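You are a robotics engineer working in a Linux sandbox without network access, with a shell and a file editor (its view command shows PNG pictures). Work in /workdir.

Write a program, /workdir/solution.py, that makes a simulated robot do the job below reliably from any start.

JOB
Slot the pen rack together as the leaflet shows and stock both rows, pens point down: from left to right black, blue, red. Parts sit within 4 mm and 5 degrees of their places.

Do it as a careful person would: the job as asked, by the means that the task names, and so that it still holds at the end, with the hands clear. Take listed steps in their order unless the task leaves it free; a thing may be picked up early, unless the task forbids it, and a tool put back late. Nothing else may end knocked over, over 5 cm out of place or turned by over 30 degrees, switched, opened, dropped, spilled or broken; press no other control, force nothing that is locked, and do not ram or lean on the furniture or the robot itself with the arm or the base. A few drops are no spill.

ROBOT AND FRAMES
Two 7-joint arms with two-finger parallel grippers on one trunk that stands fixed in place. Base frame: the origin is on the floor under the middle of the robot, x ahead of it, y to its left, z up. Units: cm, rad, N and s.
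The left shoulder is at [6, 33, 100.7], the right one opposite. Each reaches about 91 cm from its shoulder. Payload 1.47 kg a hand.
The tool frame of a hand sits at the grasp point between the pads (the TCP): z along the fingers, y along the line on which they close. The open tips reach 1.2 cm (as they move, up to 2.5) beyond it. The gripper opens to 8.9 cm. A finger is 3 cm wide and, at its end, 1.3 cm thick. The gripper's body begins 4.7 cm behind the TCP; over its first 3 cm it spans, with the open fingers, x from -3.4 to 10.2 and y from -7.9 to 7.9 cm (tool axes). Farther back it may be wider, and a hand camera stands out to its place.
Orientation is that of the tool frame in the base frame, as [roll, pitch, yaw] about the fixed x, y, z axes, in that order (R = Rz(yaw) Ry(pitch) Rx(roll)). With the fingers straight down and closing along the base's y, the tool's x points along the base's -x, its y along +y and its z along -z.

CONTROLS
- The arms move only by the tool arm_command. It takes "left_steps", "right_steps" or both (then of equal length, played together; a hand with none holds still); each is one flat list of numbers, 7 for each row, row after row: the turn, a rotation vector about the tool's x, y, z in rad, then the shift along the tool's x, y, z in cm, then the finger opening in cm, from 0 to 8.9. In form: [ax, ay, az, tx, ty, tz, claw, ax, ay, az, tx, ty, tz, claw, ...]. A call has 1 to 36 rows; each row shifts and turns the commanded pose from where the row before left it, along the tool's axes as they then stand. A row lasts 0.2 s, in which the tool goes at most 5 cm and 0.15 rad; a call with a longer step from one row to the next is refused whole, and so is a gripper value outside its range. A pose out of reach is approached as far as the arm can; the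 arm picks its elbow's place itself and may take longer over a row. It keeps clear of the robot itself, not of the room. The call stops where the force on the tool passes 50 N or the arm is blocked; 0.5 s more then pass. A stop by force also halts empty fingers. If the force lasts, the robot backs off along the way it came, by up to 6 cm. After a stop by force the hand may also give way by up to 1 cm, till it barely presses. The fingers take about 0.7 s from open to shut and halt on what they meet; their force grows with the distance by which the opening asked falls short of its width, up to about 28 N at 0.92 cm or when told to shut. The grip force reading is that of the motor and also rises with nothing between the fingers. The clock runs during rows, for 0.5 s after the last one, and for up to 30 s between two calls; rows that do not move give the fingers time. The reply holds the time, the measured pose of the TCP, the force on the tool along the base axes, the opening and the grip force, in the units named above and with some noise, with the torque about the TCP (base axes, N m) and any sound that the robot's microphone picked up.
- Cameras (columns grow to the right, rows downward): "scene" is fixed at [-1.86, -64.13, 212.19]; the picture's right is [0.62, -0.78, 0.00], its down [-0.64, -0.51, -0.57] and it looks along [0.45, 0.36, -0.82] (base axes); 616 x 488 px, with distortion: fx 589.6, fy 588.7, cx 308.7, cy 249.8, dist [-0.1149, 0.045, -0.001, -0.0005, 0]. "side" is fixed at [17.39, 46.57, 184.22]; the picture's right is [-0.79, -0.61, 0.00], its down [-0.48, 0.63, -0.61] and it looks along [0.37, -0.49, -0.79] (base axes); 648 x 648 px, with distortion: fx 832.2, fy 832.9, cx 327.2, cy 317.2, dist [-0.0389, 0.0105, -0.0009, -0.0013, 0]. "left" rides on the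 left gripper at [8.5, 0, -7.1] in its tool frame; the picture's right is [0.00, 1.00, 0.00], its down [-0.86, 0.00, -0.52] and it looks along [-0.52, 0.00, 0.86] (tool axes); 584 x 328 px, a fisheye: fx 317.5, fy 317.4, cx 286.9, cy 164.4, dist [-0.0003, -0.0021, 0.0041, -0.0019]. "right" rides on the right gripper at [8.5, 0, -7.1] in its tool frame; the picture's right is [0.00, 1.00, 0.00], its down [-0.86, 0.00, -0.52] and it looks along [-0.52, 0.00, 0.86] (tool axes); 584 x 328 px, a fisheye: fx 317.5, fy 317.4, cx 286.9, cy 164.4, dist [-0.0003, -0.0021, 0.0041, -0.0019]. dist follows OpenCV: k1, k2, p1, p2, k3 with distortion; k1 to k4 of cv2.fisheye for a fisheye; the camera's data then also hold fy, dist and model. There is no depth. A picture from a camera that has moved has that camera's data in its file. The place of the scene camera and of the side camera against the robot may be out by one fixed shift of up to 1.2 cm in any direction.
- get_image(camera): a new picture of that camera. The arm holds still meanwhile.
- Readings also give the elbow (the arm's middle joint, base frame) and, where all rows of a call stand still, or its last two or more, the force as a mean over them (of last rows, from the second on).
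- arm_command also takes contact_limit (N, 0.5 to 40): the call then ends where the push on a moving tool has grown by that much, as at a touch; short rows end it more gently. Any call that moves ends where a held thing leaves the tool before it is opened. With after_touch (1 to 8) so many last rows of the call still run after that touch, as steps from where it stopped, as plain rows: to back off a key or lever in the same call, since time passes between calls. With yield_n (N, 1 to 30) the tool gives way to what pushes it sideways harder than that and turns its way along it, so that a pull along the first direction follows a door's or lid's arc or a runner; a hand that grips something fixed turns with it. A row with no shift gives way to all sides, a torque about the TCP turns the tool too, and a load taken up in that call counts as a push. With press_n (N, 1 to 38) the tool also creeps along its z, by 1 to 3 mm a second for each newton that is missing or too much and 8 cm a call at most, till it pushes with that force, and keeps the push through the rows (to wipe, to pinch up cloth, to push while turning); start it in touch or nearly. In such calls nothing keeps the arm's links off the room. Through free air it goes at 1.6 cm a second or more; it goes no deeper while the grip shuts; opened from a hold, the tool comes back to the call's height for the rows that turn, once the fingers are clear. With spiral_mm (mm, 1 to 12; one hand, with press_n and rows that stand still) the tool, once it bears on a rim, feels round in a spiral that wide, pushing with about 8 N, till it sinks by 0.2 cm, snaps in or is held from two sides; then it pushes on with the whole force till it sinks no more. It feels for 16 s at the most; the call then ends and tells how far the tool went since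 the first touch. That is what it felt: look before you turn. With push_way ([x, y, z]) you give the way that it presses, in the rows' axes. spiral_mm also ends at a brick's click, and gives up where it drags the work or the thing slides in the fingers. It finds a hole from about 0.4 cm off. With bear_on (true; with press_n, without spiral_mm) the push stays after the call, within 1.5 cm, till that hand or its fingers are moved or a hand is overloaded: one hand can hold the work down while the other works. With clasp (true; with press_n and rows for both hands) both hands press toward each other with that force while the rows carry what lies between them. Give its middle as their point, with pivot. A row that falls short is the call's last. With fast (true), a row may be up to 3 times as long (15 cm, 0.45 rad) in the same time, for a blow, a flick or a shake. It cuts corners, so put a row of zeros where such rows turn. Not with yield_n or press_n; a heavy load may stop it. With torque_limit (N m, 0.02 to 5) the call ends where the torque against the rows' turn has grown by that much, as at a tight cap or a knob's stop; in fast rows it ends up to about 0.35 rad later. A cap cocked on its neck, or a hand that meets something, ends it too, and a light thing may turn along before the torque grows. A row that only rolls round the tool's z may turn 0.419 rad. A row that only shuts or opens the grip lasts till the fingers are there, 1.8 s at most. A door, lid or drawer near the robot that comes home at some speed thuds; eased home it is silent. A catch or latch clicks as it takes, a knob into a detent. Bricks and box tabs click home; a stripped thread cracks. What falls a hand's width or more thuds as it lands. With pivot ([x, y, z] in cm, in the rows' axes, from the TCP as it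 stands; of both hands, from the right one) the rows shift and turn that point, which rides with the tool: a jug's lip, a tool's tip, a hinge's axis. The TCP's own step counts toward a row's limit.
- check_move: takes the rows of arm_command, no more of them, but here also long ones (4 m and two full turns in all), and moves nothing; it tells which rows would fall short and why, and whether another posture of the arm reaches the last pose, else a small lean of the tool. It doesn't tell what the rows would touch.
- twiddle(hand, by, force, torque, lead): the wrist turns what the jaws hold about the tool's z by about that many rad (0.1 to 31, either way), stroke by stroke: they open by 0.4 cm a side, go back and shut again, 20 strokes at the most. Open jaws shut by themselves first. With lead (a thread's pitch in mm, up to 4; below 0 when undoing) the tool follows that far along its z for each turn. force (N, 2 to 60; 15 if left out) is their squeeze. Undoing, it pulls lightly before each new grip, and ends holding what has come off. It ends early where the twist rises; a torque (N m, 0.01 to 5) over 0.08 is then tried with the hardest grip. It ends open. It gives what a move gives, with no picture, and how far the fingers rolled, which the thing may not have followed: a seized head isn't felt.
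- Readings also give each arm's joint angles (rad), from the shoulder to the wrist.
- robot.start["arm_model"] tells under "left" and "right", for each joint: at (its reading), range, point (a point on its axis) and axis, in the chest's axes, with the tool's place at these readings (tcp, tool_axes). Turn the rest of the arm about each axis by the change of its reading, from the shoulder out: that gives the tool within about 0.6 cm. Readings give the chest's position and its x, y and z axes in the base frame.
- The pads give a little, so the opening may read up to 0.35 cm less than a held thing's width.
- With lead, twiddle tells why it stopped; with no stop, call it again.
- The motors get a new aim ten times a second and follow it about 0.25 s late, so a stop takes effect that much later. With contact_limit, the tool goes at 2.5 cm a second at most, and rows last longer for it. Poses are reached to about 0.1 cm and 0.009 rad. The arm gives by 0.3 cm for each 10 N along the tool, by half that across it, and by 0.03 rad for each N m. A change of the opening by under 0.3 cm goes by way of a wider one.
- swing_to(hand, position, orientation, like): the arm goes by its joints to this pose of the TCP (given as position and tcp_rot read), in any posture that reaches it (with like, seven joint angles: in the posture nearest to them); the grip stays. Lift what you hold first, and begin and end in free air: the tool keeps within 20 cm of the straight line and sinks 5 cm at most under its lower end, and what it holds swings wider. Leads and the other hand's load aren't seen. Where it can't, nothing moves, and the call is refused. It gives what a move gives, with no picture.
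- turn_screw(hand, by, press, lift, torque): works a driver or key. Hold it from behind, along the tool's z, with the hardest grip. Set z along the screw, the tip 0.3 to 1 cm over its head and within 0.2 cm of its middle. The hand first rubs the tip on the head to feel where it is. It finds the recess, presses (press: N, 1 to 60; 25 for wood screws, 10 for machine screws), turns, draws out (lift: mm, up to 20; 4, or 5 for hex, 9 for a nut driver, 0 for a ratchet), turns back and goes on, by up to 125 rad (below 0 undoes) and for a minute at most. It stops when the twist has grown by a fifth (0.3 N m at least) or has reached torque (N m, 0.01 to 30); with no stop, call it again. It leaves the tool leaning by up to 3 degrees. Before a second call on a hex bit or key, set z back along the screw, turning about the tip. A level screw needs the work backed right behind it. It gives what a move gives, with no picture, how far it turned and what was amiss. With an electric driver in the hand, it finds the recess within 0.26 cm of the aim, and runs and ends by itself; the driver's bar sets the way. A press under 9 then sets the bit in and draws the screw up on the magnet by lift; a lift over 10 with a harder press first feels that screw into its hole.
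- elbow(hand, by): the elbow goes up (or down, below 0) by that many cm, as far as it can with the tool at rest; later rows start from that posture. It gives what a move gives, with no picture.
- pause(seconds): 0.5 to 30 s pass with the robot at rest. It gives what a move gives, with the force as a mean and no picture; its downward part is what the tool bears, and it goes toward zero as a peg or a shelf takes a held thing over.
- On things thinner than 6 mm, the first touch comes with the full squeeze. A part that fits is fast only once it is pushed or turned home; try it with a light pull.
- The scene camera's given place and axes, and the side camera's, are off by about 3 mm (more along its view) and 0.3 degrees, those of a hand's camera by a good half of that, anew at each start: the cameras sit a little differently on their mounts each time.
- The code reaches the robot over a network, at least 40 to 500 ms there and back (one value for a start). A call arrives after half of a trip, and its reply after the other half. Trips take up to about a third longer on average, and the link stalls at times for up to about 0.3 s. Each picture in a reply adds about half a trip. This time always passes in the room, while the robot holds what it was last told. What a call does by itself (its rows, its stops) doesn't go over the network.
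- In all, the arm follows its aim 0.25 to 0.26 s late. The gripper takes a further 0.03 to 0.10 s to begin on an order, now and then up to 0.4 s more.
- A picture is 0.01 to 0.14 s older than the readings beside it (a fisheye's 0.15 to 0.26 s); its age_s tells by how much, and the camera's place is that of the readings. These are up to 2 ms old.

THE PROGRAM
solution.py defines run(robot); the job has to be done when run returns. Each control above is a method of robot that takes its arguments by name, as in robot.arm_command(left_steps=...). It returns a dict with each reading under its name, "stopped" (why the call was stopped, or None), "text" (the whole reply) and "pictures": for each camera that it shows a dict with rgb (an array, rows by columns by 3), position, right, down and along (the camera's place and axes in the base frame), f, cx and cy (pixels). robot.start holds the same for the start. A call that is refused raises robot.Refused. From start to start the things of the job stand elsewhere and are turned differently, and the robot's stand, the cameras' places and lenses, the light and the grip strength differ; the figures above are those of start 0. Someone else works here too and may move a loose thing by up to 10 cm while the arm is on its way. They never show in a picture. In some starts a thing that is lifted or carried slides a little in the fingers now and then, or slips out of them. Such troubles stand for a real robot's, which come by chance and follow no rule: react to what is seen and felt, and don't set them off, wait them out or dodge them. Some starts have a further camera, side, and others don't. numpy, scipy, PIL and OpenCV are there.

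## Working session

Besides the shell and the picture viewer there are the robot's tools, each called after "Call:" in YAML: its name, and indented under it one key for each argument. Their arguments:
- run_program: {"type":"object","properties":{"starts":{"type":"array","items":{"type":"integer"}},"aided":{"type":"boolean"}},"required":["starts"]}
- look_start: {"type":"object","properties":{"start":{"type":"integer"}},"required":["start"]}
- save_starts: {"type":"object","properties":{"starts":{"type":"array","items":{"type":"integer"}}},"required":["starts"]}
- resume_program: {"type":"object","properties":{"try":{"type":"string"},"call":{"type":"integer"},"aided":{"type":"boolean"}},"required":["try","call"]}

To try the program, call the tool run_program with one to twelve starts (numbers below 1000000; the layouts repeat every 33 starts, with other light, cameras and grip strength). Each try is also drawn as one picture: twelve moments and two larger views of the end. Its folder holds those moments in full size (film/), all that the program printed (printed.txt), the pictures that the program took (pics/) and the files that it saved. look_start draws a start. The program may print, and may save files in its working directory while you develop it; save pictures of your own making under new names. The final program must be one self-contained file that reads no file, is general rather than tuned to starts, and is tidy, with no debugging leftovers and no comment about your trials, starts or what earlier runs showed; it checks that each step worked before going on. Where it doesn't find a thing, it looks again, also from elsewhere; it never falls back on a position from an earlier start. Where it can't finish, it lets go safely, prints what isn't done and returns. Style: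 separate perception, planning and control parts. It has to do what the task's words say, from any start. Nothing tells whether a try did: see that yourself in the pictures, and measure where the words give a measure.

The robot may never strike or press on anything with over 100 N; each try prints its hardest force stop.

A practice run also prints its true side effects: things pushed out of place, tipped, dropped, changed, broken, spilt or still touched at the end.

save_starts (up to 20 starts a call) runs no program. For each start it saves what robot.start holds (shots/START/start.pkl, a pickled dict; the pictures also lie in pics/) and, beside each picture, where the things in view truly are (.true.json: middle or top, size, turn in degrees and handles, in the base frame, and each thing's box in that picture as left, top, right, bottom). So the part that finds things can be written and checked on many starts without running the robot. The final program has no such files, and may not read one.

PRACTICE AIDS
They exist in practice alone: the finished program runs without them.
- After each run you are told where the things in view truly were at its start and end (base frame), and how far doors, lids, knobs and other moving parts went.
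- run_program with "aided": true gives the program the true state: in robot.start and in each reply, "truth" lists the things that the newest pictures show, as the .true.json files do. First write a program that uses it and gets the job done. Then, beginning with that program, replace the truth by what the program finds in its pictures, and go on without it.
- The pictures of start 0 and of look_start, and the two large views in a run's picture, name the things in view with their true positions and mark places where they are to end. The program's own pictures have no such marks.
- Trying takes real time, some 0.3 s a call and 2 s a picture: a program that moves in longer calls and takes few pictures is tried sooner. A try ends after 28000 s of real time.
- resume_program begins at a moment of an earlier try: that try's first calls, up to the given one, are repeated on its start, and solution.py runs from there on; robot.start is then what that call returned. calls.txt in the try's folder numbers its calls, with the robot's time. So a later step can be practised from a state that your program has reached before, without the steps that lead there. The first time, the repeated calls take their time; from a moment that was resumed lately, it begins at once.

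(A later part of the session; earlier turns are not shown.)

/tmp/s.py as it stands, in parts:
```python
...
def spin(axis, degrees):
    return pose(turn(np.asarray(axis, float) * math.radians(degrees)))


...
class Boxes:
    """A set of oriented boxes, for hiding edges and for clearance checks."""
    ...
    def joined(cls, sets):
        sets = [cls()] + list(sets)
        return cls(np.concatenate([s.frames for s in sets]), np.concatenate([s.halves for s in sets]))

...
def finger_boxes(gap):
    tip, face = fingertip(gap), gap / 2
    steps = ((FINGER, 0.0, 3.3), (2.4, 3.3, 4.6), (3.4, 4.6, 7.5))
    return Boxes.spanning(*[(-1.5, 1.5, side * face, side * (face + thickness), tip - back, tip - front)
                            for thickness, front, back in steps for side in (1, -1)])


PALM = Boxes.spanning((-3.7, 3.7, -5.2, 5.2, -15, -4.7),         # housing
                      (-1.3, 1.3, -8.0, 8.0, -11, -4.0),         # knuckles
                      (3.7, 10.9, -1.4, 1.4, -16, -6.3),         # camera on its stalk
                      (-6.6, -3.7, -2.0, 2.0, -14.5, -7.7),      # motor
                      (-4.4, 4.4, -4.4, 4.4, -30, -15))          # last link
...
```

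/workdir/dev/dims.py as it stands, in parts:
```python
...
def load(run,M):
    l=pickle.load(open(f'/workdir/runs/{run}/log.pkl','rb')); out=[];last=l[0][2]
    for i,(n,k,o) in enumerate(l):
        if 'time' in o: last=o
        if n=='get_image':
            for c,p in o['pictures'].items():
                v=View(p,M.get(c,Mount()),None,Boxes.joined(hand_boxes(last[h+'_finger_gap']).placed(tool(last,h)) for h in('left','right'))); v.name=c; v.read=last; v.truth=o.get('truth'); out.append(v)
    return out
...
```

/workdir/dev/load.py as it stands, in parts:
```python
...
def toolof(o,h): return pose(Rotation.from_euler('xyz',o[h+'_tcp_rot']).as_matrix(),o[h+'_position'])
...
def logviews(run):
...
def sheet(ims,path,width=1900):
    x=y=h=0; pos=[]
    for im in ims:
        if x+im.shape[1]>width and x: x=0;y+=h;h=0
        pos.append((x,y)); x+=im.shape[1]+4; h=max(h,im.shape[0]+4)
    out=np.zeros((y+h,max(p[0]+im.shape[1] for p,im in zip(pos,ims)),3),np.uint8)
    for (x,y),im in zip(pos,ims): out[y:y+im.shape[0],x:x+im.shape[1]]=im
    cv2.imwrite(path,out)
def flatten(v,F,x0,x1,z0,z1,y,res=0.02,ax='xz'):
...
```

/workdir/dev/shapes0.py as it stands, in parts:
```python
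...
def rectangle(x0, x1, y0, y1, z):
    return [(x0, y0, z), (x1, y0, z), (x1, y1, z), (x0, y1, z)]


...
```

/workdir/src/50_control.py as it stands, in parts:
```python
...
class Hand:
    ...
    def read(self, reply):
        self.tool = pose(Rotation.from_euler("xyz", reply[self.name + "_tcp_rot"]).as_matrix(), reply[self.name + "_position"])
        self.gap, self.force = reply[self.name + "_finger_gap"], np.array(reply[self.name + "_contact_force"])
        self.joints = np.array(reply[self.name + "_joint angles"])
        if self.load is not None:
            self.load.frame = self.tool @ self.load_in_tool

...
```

```bash
cd /workdir && grep -v "^  " runs/016_start1/notes.txt | awk '/^\[62 /{p=1} p' | tail -42 | cut -c1-200 | grep -v "force\|moment\|finger\|chest"; cat > dev/g5.py <<'E'
exec(open('/workdir/dev/load.py').read())
V,c,l=logviews('016_start1'); V=[v for v in V if v.call>62][1:]
ims=[]
for v in V:
    T=toolof(v.read,'left')@spin(X,180)
    if v is V[-1]: ims.append(flatten(v,T,-9,13,-3,18,0,.035,'xz')); continue
    im=flatten(v,T,-9,9,-3,12,0,.03,'yz'); g=v.read['left_finger_gap']
    B=Boxes.joined([finger_boxes(g),PALM])
    for F,h in zip(B.frames,B.halves):
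        y,z=-F[1,3],-F[2,3]; cv2.rectangle(im,(int((y-h[1]+9)/.03),int((12-z-h[2])/.03)),(int((y+h[1]+9)/.03),int((12-z+h[2])/.03)),(0,0,255),1)
    ims.append(np.clip(255*(im/255.)**.6,0,255).astype(np.uint8))
sheet(ims,'v/a.png')
E
python3 dev/g5.py
```

```text
[62 164s] measure side panel [60.94  8.64 74.53  0.21  0.13 -0.03] d [-0.01  0.07 -0.07  0.35  0.08 -0.08] [87 89] [119 116] 0.73
[62 164s] SEATED left side panel [ 0.01  0.03 -0.05] [ 0.12  0.17 -0.14]
[63 195s] l travel 1 [ 57.93  11.97 104.21 179.62  -0.11  89.61] q [ 0.68  0.3  -0.35  1.47  0.1   1.39  1.89]
[64 199s] r travel 1 [  61.75   -3.69  110.22  117.74   35.52 -145.02] q [0.02 0.6  0.15 1.21 1.07 1.62 2.19]
[64 199s] closeup (58, 12, 108) [ 58.11 -13.94 107.94]
[77 214s] l travel 2 [  58.     12.06  104.06 -179.91   -0.11   -0.4 ] q [ 0.57  0.29 -0.22  1.46  0.06  1.39  0.34]
[79 215s] l elbow {} [ 57.99  12.06 104.07] F [-0.8 -0.6 -0.4] gap 2.34 left hand out of reach, approached as far as the arm can: row 1
[79 215s] p: 2.34
left_joint angles: [0.567, 0.293, -0.223, 1.464, 0.063, 1.389, 0.337]
left_elbow: [17.76, 26.85, 127.11]
left hand out of reach, approached as far as the arm can: row 1
right_position: [61.76, -3.69, 110.21]
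right_tcp_rot: [2.055, 0.62, -2.531]
right_joint angles: [0.017, 0.604, 0.147, 1.208, 1.072, 1.623, 2.189]
right_elbow: [26.75, -32.04, 121.93]
[80 216s] r elbow {} [ 61.76  -3.69 110.21] F [-0.4 -0.4 -1.2] gap 8.89 right hand out of reach, approached as far as the arm can: row 1
[80 216s] .34
left_joint angles: [0.567, 0.293, -0.223, 1.464, 0.063, 1.389, 0.337]
left_elbow: [17.76, 26.85, 127.11]
right_position: [61.76, -3.69, 110.21]
right_tcp_rot: [2.055, 0.62, -2.531]
right_joint angles: [0.017, 0.604, 0.147, 1.208, 1.072, 1.623, 2.189]
right_elbow: [26.75, -32.04, 121.93]
right hand out of reach, approached as far as the arm can: row 1
[81 216s] {'stopped': None, 'text': 'every row is in reach', 'every row is in reach': '', 'truth': [{'name': 'side panel', 'centre': [61.0, 8.6, 80.8], 'size': [0.5, 12.9, 12.4], 'yaw': -90.0, 'tilt':
Traceback (most recent call last):
<run_path>.Trouble: done
[81 216s] cpu 30
```

View /workdir/v/a.png

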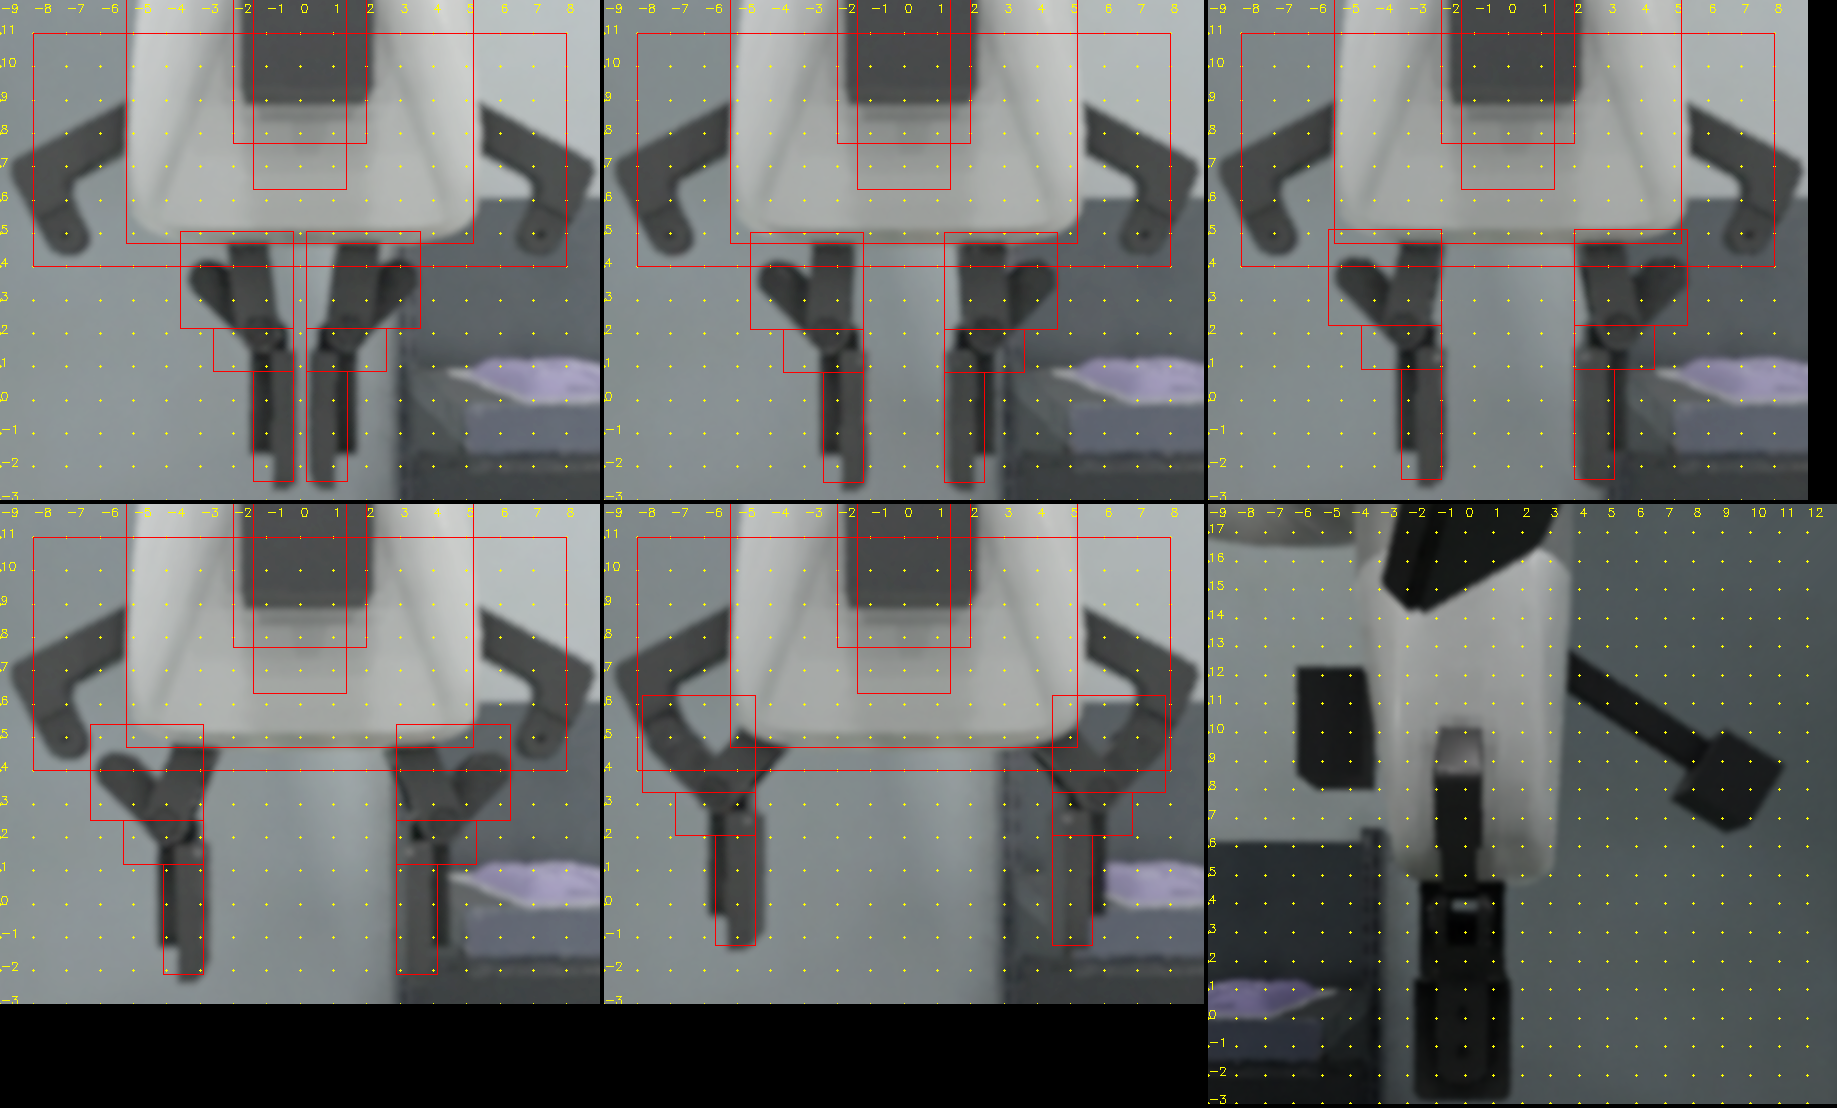

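```bash
cd /workdir && ls && wc -l src/*.py dev/*.py && cat src/00_head.py src/10_geometry.py src/20_shapes.py
```

```text
dev
pics
runs
shots
solution.py
src
start0
v
    19 src/00_head.py
   185 src/10_geometry.py
   211 src/20_shapes.py
   202 src/30_vision.py
   131 src/35_find.py
   154 src/38_scene.py
    80 src/40_body.py
   162 src/45_plan.py
   122 src/50_control.py
   224 src/60_job.py
     9 dev/build.py
    40 dev/cam.py
     9 dev/collect.py
    92 dev/dims.py
    28 dev/dims2.py
    46 dev/e1.py
    53 dev/e2.py
    21 dev/e3.py
    21 dev/f1.py
    28 dev/f2.py
    15 dev/g1.py
    10 dev/g2.py
     4 dev/g3.py
    20 dev/g4.py
    12 dev/g5.py
   181 dev/geometry0.py
    54 dev/harness.py
    43 dev/kin.py
     6 dev/lib0.py
    58 dev/load.py
    13 dev/mont.py
    23 dev/replay.py
    52 dev/shapes0.py
    23 dev/study.py
    34 dev/study2.py
    24 dev/study3.py
    33 dev/study4.py
    14 dev/summ.py
    13 dev/t1.py
     9 dev/t2.py
    12 dev/t3.py
    16 dev/t4.py
    51 dev/tail.py
    10 dev/track.py
    73 dev/vision0.py
    87 dev/x1.py
    12 dev/x2.py
    16 dev/x3.py
    15 dev/x4.py
    24 dev/x5.py
    14 dev/x6.py
  2808 total
"""Assemble the slot-together pen rack and stock it with pens.

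Lengths are in cm, forces in N and angles in degrees unless a name says otherwise.
Poses are 4 x 4 matrices in the robot's base frame.
"""

import itertools
import math

import cv2
import numpy as np
from scipy.sparse.csgraph import dijkstra
from scipy.spatial.transform import Rotation


class Trouble(Exception):
    """A step did not work; the message says what was seen or felt."""


# ======================================================================
# Geometry
# ======================================================================

X, Y, Z = np.eye(3)


def unit(v):
    v = np.asarray(v, float)
    return v / np.maximum(np.linalg.norm(v, axis=-1, keepdims=True), 1e-12)


def turn(vector):
    """Rotation matrix of a rotation vector."""
    angle = math.sqrt(vector[0] ** 2 + vector[1] ** 2 + vector[2] ** 2)
    if angle < 1e-12:
        return np.eye(3)
    x, y, z = vector[0] / angle, vector[1] / angle, vector[2] / angle
    k = np.array([[0, -z, y], [z, 0, -x], [-y, x, 0]])
    return np.eye(3) + math.sin(angle) * k + (1 - math.cos(angle)) * k @ k


def turn_vector(rotation):
    """Rotation vector of a rotation matrix."""
    skew = np.array([rotation[2, 1] - rotation[1, 2], rotation[0, 2] - rotation[2, 0],
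                     rotation[1, 0] - rotation[0, 1]]) / 2
    sine, cosine = math.sqrt(skew @ skew), (np.trace(rotation) - 1) / 2
    if cosine < -0.99:
        return Rotation.from_matrix(rotation).as_rotvec()
    return skew if sine < 1e-9 else skew * math.atan2(sine, cosine) / sine


def pose(rotation=None, position=(0, 0, 0)):
    result = np.eye(4)
    if rotation is not None:
        result[:3, :3] = rotation
    result[:3, 3] = position
    return result


def shift(x=0.0, y=0.0, z=0.0):
    return pose(None, (x, y, z))


def spin(axis, degrees):
    return pose(turn(np.asarray(axis, float) * math.radians(degrees)))


def inverse(frame):
    return pose(frame[:3, :3].T, -frame[:3, :3].T @ frame[:3, 3])


def moved(frame, offset):
    """The frame shifted along the base axes."""
    return pose(frame[:3, :3], frame[:3, 3] + offset)


def apply(frame, points):
    return np.asarray(points, float) @ frame[:3, :3].T + frame[:3, 3]


def as_frame(twist):
    """Small motion [shift, rotation vector] as a frame."""
    return pose(turn(twist[3:]), twist[:3])


def as_twist(frame):
    return np.concatenate([frame[:3, 3], turn_vector(frame[:3, :3])])


def line(a, b, step, degrees):
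    """Poses along the straight way from a to b, both included, at most a step and an angle apart."""
    twist = as_twist(inverse(a) @ b)
    count = max(1, math.ceil(max(np.linalg.norm(twist[:3]) / step, math.degrees(np.linalg.norm(twist[3:])) / degrees)))
    shares = np.linspace(0, 1, count + 1)[:, None]
    rotations = Rotation.from_rotvec(shares * twist[3:]).as_matrix()
    return a @ frames_from(rotations[..., 0], rotations[..., 2], shares * twist[:3])


def gap_between(a, b):
    """Distance in cm and angle in degrees between two poses."""
    twist = as_twist(inverse(a) @ b)
    return np.linalg.norm(twist[:3]), math.degrees(np.linalg.norm(twist[3:]))


def heading(vector):
    return math.degrees(math.atan2(vector[1], vector[0]))


def slant(vector):
    """Angle in degrees between a direction and straight up."""
    return math.degrees(math.acos(np.clip(unit(vector)[2], -1, 1)))


def wrap(degrees):
    return (degrees + 180) % 360 - 180


def hand_pose(position, azimuth, tilt=0.0, roll=0.0):
    """Tool pose with the fingers down and the camera side toward the azimuth.

    Tilt swings the fingers toward the camera side, roll swings them along the closing line.
    """
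    return shift(*position) @ spin(Z, azimuth) @ spin(X, 180) @ spin(Y, tilt) @ spin(X, roll)


class Boxes:
    """A set of oriented boxes, for hiding edges and for clearance checks."""

    def __init__(self, frames=(), halves=()):
        self.frames = np.reshape(np.array(frames, float), (-1, 4, 4))
        self.halves = np.reshape(np.array(halves, float), (-1, 3))

    @classmethod
    def spanning(cls, *spans):
        """Axis-aligned boxes, each given as (x0, x1, y0, y1, z0, z1)."""
        spans = np.reshape(np.array(spans, float), (-1, 3, 2))
        return cls([shift(*middle) for middle in spans.mean(2)], abs(spans[..., 1] - spans[..., 0]) / 2)

    @classmethod
    def joined(cls, sets):
        sets = [cls()] + list(sets)
        return cls(np.concatenate([s.frames for s in sets]), np.concatenate([s.halves for s in sets]))

    def placed(self, frame):
        return Boxes(frame @ self.frames, self.halves)

    def local(self, points):
        """Points in each box's axes: boxes by points by 3."""
        return (points[None] - self.frames[:, None, :3, 3]) @ self.frames[:, :3, :3]

    def hides(self, points, eye, slack=0.04):
        """Which points have a box between them and the eye."""
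        if not len(self.frames) or not len(points):
            return np.zeros(len(points), bool)
        start, end = self.local(points), self.local(eye[None])
        halves = self.halves[:, None] - slack
        outside = (abs(end) > halves).any(2)
        way = end - start
        way[abs(way) < 1e-9] = 1e-9
        low, high = (-halves - start) / way, (halves - start) / way
        enter, leave = np.minimum(low, high).max(2), np.maximum(low, high).min(2)
        return ((enter < leave) & (leave > 0) & (enter < 1) & outside).any(0)

    def grown(self, margin):
        return Boxes(self.frames, self.halves + margin)

    def gaps(self, frames, halves, cap=4.0):
        """For boxes given as frames (..., 4, 4) and halves (..., 3): the room to this set, up to cap."""
        shape = frames.shape[:-2]
        frames, halves = frames.reshape(-1, 4, 4), np.broadcast_to(halves, shape + (3,)).reshape(-1, 3)
        result = np.full(len(frames), cap)
        if len(self.frames) and len(frames):
            excess = np.maximum(abs(self.local(frames[:, :3, 3])) - self.halves[:, None], 0)
            mine, theirs = np.nonzero(np.linalg.norm(excess, axis=2) < np.linalg.norm(halves, axis=1) + cap)
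            np.minimum.at(result, theirs, separation(self.frames[mine], self.halves[mine], frames[theirs], halves[theirs]))
        return result.reshape(shape)


def separation(frames_a, a, frames_b, b):
    """Widest gap between paired boxes with halves a and b along a separating axis; below 0 they overlap."""
    back = frames_a[:, :3, :3].transpose(0, 2, 1)
    r = back @ frames_b[:, :3, :3]
    t = back @ (frames_b[:, :3, 3:] - frames_a[:, :3, 3:])
    size, a, b = abs(r), a[:, :, None], b[:, None, :]
    faces_a = abs(t) - a - (size * b).sum(2, keepdims=True)
    faces_b = abs((r * t).sum(1, keepdims=True)) - b - (size * a).sum(1, keepdims=True)
    i, j = [1, 2, 0], [2, 0, 1]
    edges = (abs(t[:, j] * r[:, i] - t[:, i] * r[:, j]) - a[:, i] * size[:, j] - a[:, j] * size[:, i]
             - b[:, :, i] * size[:, :, j] - b[:, :, j] * size[:, :, i] - 1e-4) / np.sqrt(1.0001 - r * r)
    return np.maximum(np.maximum(faces_a.max((1, 2)), faces_b.max((1, 2))), edges.max((1, 2)))


def frames_from(x_axes, z_axes, positions):
    """A stack of poses from stacks of axes and positions."""
    frames = np.zeros((len(positions), 4, 4))
    frames[:, :3] = np.stack([x_axes, np.cross(z_axes, x_axes), z_axes, positions], -1)
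    frames[:, 3, 3] = 1
    return frames


def dot(a, b):
    return (a * b).sum(-1, keepdims=True)


# ======================================================================
# The things: their shapes, and where they belong in the rack
# ======================================================================

class Shape:
    """A rigid thing in its own axes: boxes that fill it and samples along its edges.

    Each sample has the direction of its edge, the normals of the broad and of the narrow face
    that meet there, and the way across the narrow face to the edge on its other side.
    """

    def __init__(self, colour, *spans, spacing=0.45):
        self.colour, self.boxes, self.spacing = colour, Boxes.spanning(*spans), spacing
        self.points, self.along, self.broad, self.narrow, self.across = (np.zeros((0, 3)) for _ in range(5))

    def add_edge(self, a, b, broad, narrow, depth):
        a, b = np.array(a, float), np.array(b, float)
        length = np.linalg.norm(b - a)
        end = min(0.25, length / 2)
        count = int((length - 2 * end) / self.spacing) + 1
        spots = np.linspace(end, length - end, count) if count > 1 else np.array([length / 2])
        direction = (b - a) / length
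        self.points = np.vstack([self.points, a + spots[:, None] * direction])
        for name, value in (("along", direction), ("broad", broad), ("narrow", narrow),
                            ("across", -depth * np.asarray(broad))):
            setattr(self, name, np.vstack([getattr(self, name), np.tile(value, (count, 1))]))

    def add_rim(self, corners, normal, depth, hole=False):
        """A closed outline on a broad face; its walls reach depth behind that face."""
        corners = np.array(corners, float)
        following = np.roll(corners, -1, 0)
        sense = np.sign(np.cross(corners, following).sum(0) @ normal) * (-1 if hole else 1)
        for a, b in zip(corners, following):
            self.add_edge(a, b, normal, sense * np.cross(unit(b - a), normal), depth)

    def add_block(self, x0, x1, y0, y1, z0, z1):
        """Top rim and upright edges of a block."""
        corners = [(x0, y0, z1), (x1, y0, z1), (x1, y1, z1), (x0, y1, z1)]
        self.add_rim(corners, Z, z1 - z0)
        for x, y, _ in corners:
            self.add_edge((x, y, z0), (x, y, z1), X * np.sign(2 * x - x0 - x1), Y * np.sign(2 * y - y0 - y1), x1 - x0)

    def add_sheet(self, corners, normal, holes=()):
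        """Both rims of a flat part and of its holes, and its sharp corners; these are given in its middle plane."""
        corners = np.array(corners, float)
        for side in (normal, -normal):
            self.add_rim(corners + side * SHEET / 2, side, SHEET)
            for hole in holes:
                self.add_rim(np.array(hole) + side * SHEET / 2, side, SHEET, hole=True)
        legs = np.roll(corners, -1, 0) - corners
        axis = normal * np.sign(np.cross(corners, legs).sum(0) @ normal)
        for corner, before, after in zip(corners, np.roll(legs, 1, 0), legs):
            if np.cross(unit(before), unit(after)) @ axis > 0.9:
                self.add_edge(corner - normal * SHEET / 2, corner + normal * SHEET / 2, np.cross(unit(before), axis),
                              np.cross(unit(after), axis), np.linalg.norm(after))

    def edges(self, eye):
        """Edge samples turned to the eye: points, directions, ways inward, whether they are contours,
        and the way across the narrow face where that face shows."""
        ray = eye - self.points
        broad, narrow = dot(self.broad, ray)[:, 0] > 0, dot(self.narrow, ray)[:, 0] > 0
        shown = broad | narrow
        return [values[shown] for values in (self.points, self.along, -self.broad - self.narrow, broad != narrow,
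                                             self.across * narrow[:, None])]


class RoundShape:
    """A turned thing along its z axis, given as (height, radius) pairs, with heights where its colour changes."""

    colour = "any"

    def __init__(self, profile, bands, *spans):
        heights, radii = np.array(profile, float).T
        self.boxes = Boxes.spanning(*spans)
        self.heights = np.arange(heights[0] + 0.3, heights[-1] - 0.2, 0.3)
        self.radii = np.interp(self.heights, heights, radii)
        self.arcs = np.array([(*band, angle) for band in bands for angle in (-0.35, 0, 0.35)]
                             + [(*profile[-1], angle) for angle in np.linspace(1.7, 2 * math.pi - 1.7, 7)])

    def edges(self, eye):
        near = unit([eye[0], eye[1], 0])
        side = np.cross(Z, near)
        flanks = [self.heights[:, None] * Z + sign * self.radii[:, None] * side for sign in (1, -1)]
        height, radius, angle = self.arcs.T[..., None]
        points = np.vstack(flanks + [height * Z + radius * (np.cos(angle) * near + np.sin(angle) * side)])
        along = np.vstack([np.tile(Z, (2 * len(self.heights), 1)), np.cos(angle) * side - np.sin(angle) * near])
        return points, along, points * [-1, -1, 0], np.ones(len(points), bool), np.zeros_like(points)


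def centred(x, y, length, width, z):
    return [(x + sx * length / 2, y + sy * width / 2, z) for sx, sy in ((-1, -1), (1, -1), (1, 1), (-1, 1))]


SHEET = 0.5                                  # thickness of all flat parts
SLAB_TOP, STEP_TOP, GROOVE_FLOOR = 2.0, 5.4, 0.6
GROOVE_Y, GROOVE_LENGTH = 6.61, 13.02
SIDE_LENGTH, SIDE_HEIGHT = 12.9, 12.4
ROW_X = (-3.95, 1.65)                        # front row, back row
SHOULDER_Z = (5.45, 8.87)                    # where the plates rest on a side panel
TAB_LENGTH, TAB_HEIGHT = 1.6, 1.0
COLUMN_Y = (3.6, 0.0, -3.6)                  # left to right, seen from the front
HOLE, POCKET_DEPTH = 1.46, 1.0
FORK_X, FORK_FLOOR, NOTCH_DEPTH = 4.96, 10.35, 2.0
PLATE_WIDTH, PLATE_LENGTH = 3.8, 16.6
HEADER_LENGTH, HEADER_HEIGHT = 17.6, 12.5
PEN_LENGTH = 14.2
COLOURS = ("black", "blue", "red")


def base_shape():
    slab, step = (-7.55, 7.55, -8.5, 8.5, 0, SLAB_TOP), (-0.54, 3.83, -5.8, 5.8, SLAB_TOP, STEP_TOP)
    shape = Shape("white", slab, step)
    shape.add_block(*slab)
    shape.add_block(*step)
    for y in (GROOVE_Y, -GROOVE_Y):
        shape.add_rim(centred(0, y, GROOVE_LENGTH, 0.62, SLAB_TOP), Z, SLAB_TOP - GROOVE_FLOOR, hole=True)
    for (x, z), y in itertools.product(zip(ROW_X, (SLAB_TOP, STEP_TOP)), COLUMN_Y):
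        shape.add_rim(centred(x, y, HOLE, HOLE, z), Z, POCKET_DEPTH, hole=True)
    return shape


def side_shape():
    """Origin in the middle of the bottom edge, x toward the fork."""
    end, half, (low, high) = SIDE_LENGTH / 2, SHEET / 2, SHOULDER_Z
    tabs = [(x - TAB_LENGTH / 2, x + TAB_LENGTH / 2, z, z + TAB_HEIGHT) for x, z in zip(ROW_X, SHOULDER_Z)]
    prongs = [(3.85, FORK_X - 0.31, FORK_FLOOR, SIDE_HEIGHT), (FORK_X + 0.31, end, FORK_FLOOR, SIDE_HEIGHT)]
    pieces = [(-end, end, 0, low), (-0.85, end, low, high), (3.85, end, high, FORK_FLOOR)] + tabs + prongs
    shape = Shape("white", *[(x0, x1, -half, half, z0, z1) for x0, x1, z0, z1 in pieces], spacing=0.35)

    def over(x0, x1, z0, z1):
        return [(x0, z0), (x0, z1), (x1, z1), (x1, z0)]

    outline = ([(-end, 0), (-end, low)] + over(*tabs[0]) + [(-1.66, low), (-0.83, high)] + over(*tabs[1])
               + [(3.85, high)] + over(*prongs[0])[1:] + over(*prongs[1])[:3] + [(end, 0)])
    shape.add_sheet([(x, 0, z) for x, z in outline], Y)
    return shape


def plate_shape():
    """Origin in the very middle, y along its length."""
    x, y, z = PLATE_WIDTH / 2, PLATE_LENGTH / 2, SHEET / 2
    shape = Shape("white", (-x, x, -y, y, -z, z), spacing=0.35)
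    holes = [centred(0, at, HOLE, HOLE, 0) for at in COLUMN_Y] + [centred(0, at, 1.72, 0.62, 0) for at in (GROOVE_Y, -GROOVE_Y)]
    shape.add_sheet(centred(0, 0, PLATE_WIDTH, PLATE_LENGTH, 0), Z, holes)
    return shape


def header_shape():
    """Origin in the middle of the bottom edge, x toward its back."""
    end, top, half = HEADER_LENGTH / 2, HEADER_HEIGHT, SHEET / 2
    shape = Shape("white", (-half, half, -end, end, 0, top))
    inner, outer = GROOVE_Y - 0.32, GROOVE_Y + 0.32
    left = [(inner, 0), (inner, NOTCH_DEPTH), (outer, NOTCH_DEPTH), (outer, 0), (end, 0),
            (end, top - 0.7), (end - 0.25, top - 0.25), (end - 0.7, top)]
    shape.add_sheet([(0, y, z) for y, z in left + [(-y, z) for y, z in reversed(left)]], X)
    return shape


def block_shape(depth, width, height):
    span = (-depth / 2, depth / 2, -width / 2, width / 2, 0, height)
    shape = Shape("wood", span)
    shape.add_block(*span)
    return shape


BASE, SIDE, PLATE, HEADER = base_shape(), side_shape(), plate_shape(), header_shape()
HOLDER, PEN_BLOCK = block_shape(12.5, 20.0, 2.0), block_shape(9.0, 12.5, 5.0)
PEN = RoundShape([(0, 0.1), (1.5, 0.48), (12.9, 0.5), (13.1, 0.3), (PEN_LENGTH, 0.3)],
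                 [(4.4, 0.5), (7.5, 0.5), (13.0, 0.4)], (-0.55, 0.55, -0.55, 0.55, 0, PEN_LENGTH))
LEAFLET = Shape("white")                     # origin in the middle of its front foot, x toward its back
LEAFLET.boxes = Boxes([spin(Y, 25) @ shift(1, 0, 15)], [(1.5, 21.5, 15.5)])
SPINS = {SIDE: [0], HEADER: [0], PLATE: [0, 180], PEN: range(0, 360, 15)}      # turns about z that leave a part the same


class Seat:
    """A part's place in the axes of the base, whose x runs from its front to its back.

    Entry is the height over that place at which the part first meets the rack, and
    guides are the seats of the parts that it meets there.
    """

    def __init__(self, name, shape, frame, entry, guides=(), colour=None):
        self.name, self.shape, self.frame, self.entry, self.guides, self.colour = name, shape, frame, entry, guides, colour


def rack_seats():
    """All seats, in the order of the leaflet."""
    sides = [Seat(f"{name} side panel", SIDE, shift(0, y, GROOVE_FLOOR), SLAB_TOP - GROOVE_FLOOR)
             for name, y in (("left", GROOVE_Y), ("right", -GROOVE_Y))]
    plates = [Seat(f"{name} hole plate", PLATE, shift(x, 0, GROOVE_FLOOR + z + SHEET / 2), TAB_HEIGHT, sides)
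              for name, x, z in zip(("front", "back"), ROW_X, SHOULDER_Z)]
    depth = SIDE_HEIGHT - FORK_FLOOR + NOTCH_DEPTH
    header = Seat("header", HEADER, shift(FORK_X, 0, GROOVE_FLOOR + SIDE_HEIGHT - depth), depth, sides)
    pens = [Seat(f"{colour} pen of the {name} row", PEN, shift(x, y, floor), plate.frame[2, 3] + SHEET / 2 - floor, [plate], colour)
            for name, x, floor, plate in (("back", ROW_X[1], STEP_TOP - POCKET_DEPTH, plates[1]),
                                          ("front", ROW_X[0], SLAB_TOP - POCKET_DEPTH, plates[0]))
            for colour, y in zip(COLOURS, COLUMN_Y)]
    return sides + plates + [header] + pens


SEATS = rack_seats()

# Places in the axes of the panel holder and of the pen block.
HOLDER_SLOTS = [shift(x, 0, 0.6) for x in (-4.5, 0.0, 4.5)]
BLOCK_HOLES = [shift(x, y, 0.6) for x in (-2.4, 2.4) for y in (4.2, 0.0, -4.2)]
HOLDER_ROOM = Boxes.spanning(*[(x - 0.4, x + 0.4 + lean, -end, end, 2, 13)
                               for x, end, lean in ((-4.5, 6.6, 0), (0, 6.6, 0), (4.5, 8.9, 0.7))])
BLOCK_ROOM = Boxes.joined(PEN.boxes.placed(hole) for hole in BLOCK_HOLES)
REST_HEIGHT = 1.2
```

```bash
cd /workdir && cat src/30_vision.py
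```

```text
# ======================================================================
# Perception: pictures and model fitting
# ======================================================================

LABELS = {"table": 0, "white": 1, "wood": 2}
PIXEL_NOISE = 0.5                            # of one edge sample, allowing for errors that neighbours share
MOUNT_SPREAD = np.array([0.2, 0.2, 0.3, 0.003, 0.003, 0.003])


def camera_pose(picture):
    axes = np.column_stack([picture["right"], picture["down"], picture["along"]])
    return pose(Rotation.from_matrix(axes).as_matrix(), picture["position"])


class Camera:
    """A lens, and how the camera has been found to sit against its given pose."""

    def __init__(self, picture):
        self.focal = np.array([picture["f"], picture.get("fy", picture["f"])])
        self.centre = np.array([picture["cx"], picture["cy"]])
        self.size = np.array(np.shape(picture["rgb"])[1::-1])
        self.fisheye = picture.get("model") == "fisheye"
        self.dist = np.concatenate([np.ravel(picture.get("dist", [])), np.zeros(5)])
        self.error, self.gains = np.eye(4), None

    def develop(self, rgb):
        """A picture smoothed, and scaled so that the brightest things in the camera's first one are white."""
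        image = cv2.GaussianBlur(np.asarray(rgb, np.float32), (0, 0), 0.6)
        if self.gains is None:
            darkest = image.min(2)
            self.gains = 200 / image[darkest >= np.percentile(darkest, 98)].mean(0)
        return image * self.gains

    def project(self, local):
        x, y, z, k = local[..., 0], local[..., 1], local[..., 2], self.dist
        if self.fisheye:
            radius = np.hypot(x, y) + 1e-12
            angle = np.minimum(np.arctan2(radius, z), 1.4)
            a2 = angle * angle
            scale = angle * (1 + a2 * (k[0] + a2 * (k[1] + a2 * (k[2] + a2 * k[3])))) / radius
            u, v = x * scale, y * scale
        else:
            x, y = x / np.maximum(z, 1e-3), y / np.maximum(z, 1e-3)
            r2 = np.minimum(x * x + y * y, 1.0)
            scale = 1 + r2 * (k[0] + r2 * (k[1] + r2 * k[4]))
            u = x * scale + 2 * k[2] * x * y + k[3] * (r2 + 2 * x * x)
            v = y * scale + k[2] * (r2 + 2 * y * y) + 2 * k[3] * x * y
        return np.stack([u, v], -1) * self.focal + self.centre


class View:
    """A camera at one place, with the robot's parts that block its sight, and the picture if one was taken."""

    def __init__(self, camera, given, blocked, rgb=None):
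        self.camera, self.given, self.blocked = camera, given, blocked
        self.image = None if rgb is None else camera.develop(rgb)

    @property
    def pose(self):
        return self.given @ self.camera.error

    def project(self, points):
        frame = self.pose
        return self.camera.project((points - frame[:3, 3]) @ frame[:3, :3])

    def sees(self, points, others):
        """Which points lie in the picture with nothing before them."""
        pixels = self.project(points)
        result = ((pixels >= 4) & (pixels <= self.camera.size - 5)).all(-1)
        result[result] = ~Boxes.joined([others, self.blocked]).hides(points[result], self.pose[:3, 3])
        return result

    def colours(self, pixels):
        """Colours at pixel positions given in an array of shape (n, m, 2)."""
        return cv2.remap(self.image, pixels.astype(np.float32), None, cv2.INTER_LINEAR, borderMode=cv2.BORDER_REPLICATE)


def label(colours):
    """How much each colour looks like the green table, a white part or wood, from 0 to 1."""
    red, green, blue = np.moveaxis(np.log(colours + 4), -1, 0)
    greenish = np.clip((green - (red + blue) / 2 - 0.05) / 0.08, 0, 1)
    warm, cold = np.clip((red - blue - 0.25) / 0.2, 0, 1), np.clip((blue - red - 0.3) / 0.2, 0, 1)
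    bright = np.clip((colours[..., 1] - 45) / 30, 0, 1)
    brown = np.clip((red - green - 0.04) / 0.08, 0, 1) * (red - blue > 0.12)
    wood = np.maximum(warm, brown) * (red - green < 0.75) * np.clip((colours[..., 0] - 25) / 20, 0, 1)
    return np.stack([greenish * (1 - warm) * (1 - cold), (1 - greenish) * (1 - warm) * (1 - cold) * bright, wood], -1)


class Outline:
    """The edge samples of a thing that one view can measure, and where the picture really has them."""

    def __init__(self, view, shape, frame, others, stride=1):
        self.view, self.colour = view, shape.colour
        eye = apply(inverse(frame), view.pose[:3, 3])
        points, along, inward, contour, across = (values[::stride] for values in shape.edges(eye))
        hiding = Boxes.joined([others, shape.boxes.placed(frame)]) if isinstance(shape, Shape) else others
        seen = view.sees(apply(frame, points), hiding)
        points, along, inward, contour, across = (values[seen] for values in (points, along, inward, contour, across))
        pixels, ahead, within, beside = view.project(apply(frame, points + np.stack([0 * along, 0.1 * along, 0.1 * inward, across])))
        tangent = unit(ahead - pixels)
        normal = tangent[:, ::-1] * [1, -1]
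        normal *= np.where(dot(within - pixels, normal) > 0, -1, 1)      # out of the thing
        width = abs(dot(beside - pixels, normal))[:, 0]
        blurred = (width > 0.6) & (width < 4)           # two edges too close to tell apart
        keep = (contour | ~blurred) & (np.linalg.norm(ahead - pixels, axis=1) > 0.25)
        self.points, self.pixels, self.tangent, self.normal = points[keep], pixels[keep], tangent[keep], normal[keep]
        self.weight = np.where(blurred, 0.15, np.where(contour, 1.0, 0.6))[keep]
        self.contour, self.found = contour[keep], np.ones(len(self.points), bool)

    def plausible(self, profile):
        """Along each sample's line of colours: where an edge would have the thing on its inner side."""
        table, white, wood = np.moveaxis(label(profile), -1, 0)
        own = {"white": white, "wood": wood, "any": 1 - table}[self.colour]
        inner, outer, contour = own[:, :-10], own[:, 10:], self.contour[:, None]
        if self.colour == "wood":
            return np.where(contour, inner - outer, inner - white[:, 10:]) > 0.2
        return np.where(contour, outer - inner, 0.0) < 0.4

    def search(self, reach):
        """Move each sample to the best edge of its direction within reach pixels."""
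        if not len(self.points):
            return self
        steps = np.arange(-reach - 1.5, reach + 1.51, 0.25)
        line = self.pixels[:, None] + steps[:, None] * self.normal[:, None]
        before, middle, after = (self.view.colours(line + k * self.tangent[:, None]) for k in (-1, 0, 1))
        profile = (before + middle + after) / 3
        strength = np.linalg.norm(profile[:, 6:-2] - profile[:, 2:-6], axis=2)
        crosswise = np.linalg.norm(after - before, axis=2)[:, 5:-5] / 2
        inner, steps = strength[:, 1:-1], steps[4:-4]
        peak = (inner >= strength[:, 2:]) & (inner > strength[:, :-2]) & (inner > np.maximum(9, 1.8 * crosswise))
        merit = np.where(peak & self.plausible(profile), np.sqrt(inner) * np.exp(-1.1 * (steps[1:-1] / reach) ** 2), 0)
        rough = steps[merit.argmax(1) + 1]
        mass = np.exp(-0.5 * (steps - rough[:, None]) ** 2) * strength ** 2
        fine = (mass * steps).sum(1) / np.maximum(mass.sum(1), 1e-9)
        self.pixels = self.pixels + (rough + np.clip(1.5 * (fine - rough), -0.4, 0.4))[:, None] * self.normal
        self.found = merit.max(1) > 0
        return self

    def linearise(self, frame):
        """World points, their misses in pixels across the edge, and how these change as the points shift."""
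        world = apply(frame, self.points)
        pixels = self.view.project(world + np.vstack([np.zeros(3), 0.01 * np.eye(3)])[:, None])
        return world, dot(pixels[0] - self.pixels, self.normal)[:, 0], dot(pixels[1:] - pixels[0], self.normal)[..., 0].T / 0.01


def twist_slopes(world, slopes, axes):
    """Slopes against a small motion of the points in the given axes."""
    local = slopes @ axes[:3, :3]
    return np.hstack([local, np.cross(apply(inverse(axes), world), local)])


class Fit:
    """The pose at which a shape's edges best meet those in the pictures.

    The pose may leave the guess by about the spread: shifts in cm and turns in rad, in the given axes.
    Cameras listed as free have their mounts corrected along with it.
    """

    def __init__(self, shape, guess, views, spread, others=Boxes(), axes=None, reaches=(6, 3, 2), start=None, free=()):
        axes = guess if axes is None else axes
        prior = np.concatenate([spread] + [MOUNT_SPREAD] * len(free)) ** -2.0
        state = np.concatenate([np.zeros(6) if start is None else start] + [as_twist(camera.error) for camera in free])
        self.frame = axes @ as_frame(state[:6]) @ inverse(axes) @ guess
        for reach in reaches:
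            outlines = [Outline(view, shape, self.frame, others).search(reach) for view in views]
            for scale in (reach / 2, reach / 4, max(0.4, reach / 6)):
                self.information, pull, self.misses = np.diag(prior), prior * state, []
                for outline in outlines:
                    world, misses, slopes = outline.linearise(self.frame)
                    rows = np.hstack([twist_slopes(world, slopes, axes @ as_frame(state[:6]))]
                                     + [-twist_slopes(world, slopes, outline.view.pose) * (camera is outline.view.camera)
                                        for camera in free])
                    weights = outline.weight * outline.found / (1 + (misses / scale) ** 2) / PIXEL_NOISE ** 2
                    self.information = self.information + rows.T @ (rows * weights[:, None])
                    pull = pull + rows.T @ (weights * misses)
                    self.misses.append(misses)
                state = state - np.linalg.solve(self.information, pull)
                self.frame = axes @ as_frame(state[:6]) @ inverse(axes) @ guess
                for index, camera in enumerate(free, 1):
                    camera.error = as_frame(state[6 * index:6 * index + 6])
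        self.outlines = outlines
        self.counts = np.array([len(outline.points) for outline in outlines])
        self.hits = np.array([(outline.found & (abs(misses) < np.where(outline.weight < 0.5, 1.6, 0.9))).sum()
                              for outline, misses in zip(outlines, self.misses)])
        self.support = self.hits.sum() / (self.counts.sum() + 5.0)
        self.evidence = self.hits.sum() - 0.45 * self.counts.sum()


def best_of(fits):
    return max(fits, key=lambda fit: fit.evidence, default=None)


def search_fit(shape, guess, views, spread, others, axes=None, enough=0.8):
    """A fit from the guess; where that is poor, the best of those from around the guess."""
    best = Fit(shape, guess, views, spread, others, axes, reaches=(6, 3, 2))
    loose = spread * (spread > [0.25, 0.25, 0.25, 0.025, 0.025, 0.025])
    for start in (sign * step for step in np.diag(loose) if step.any() for sign in (1, -1)):
        if best.support < enough:
            best = best_of([best, Fit(shape, guess, views, spread, others, axes, reaches=(9, 5, 3, 2), start=start)])
    return best
```

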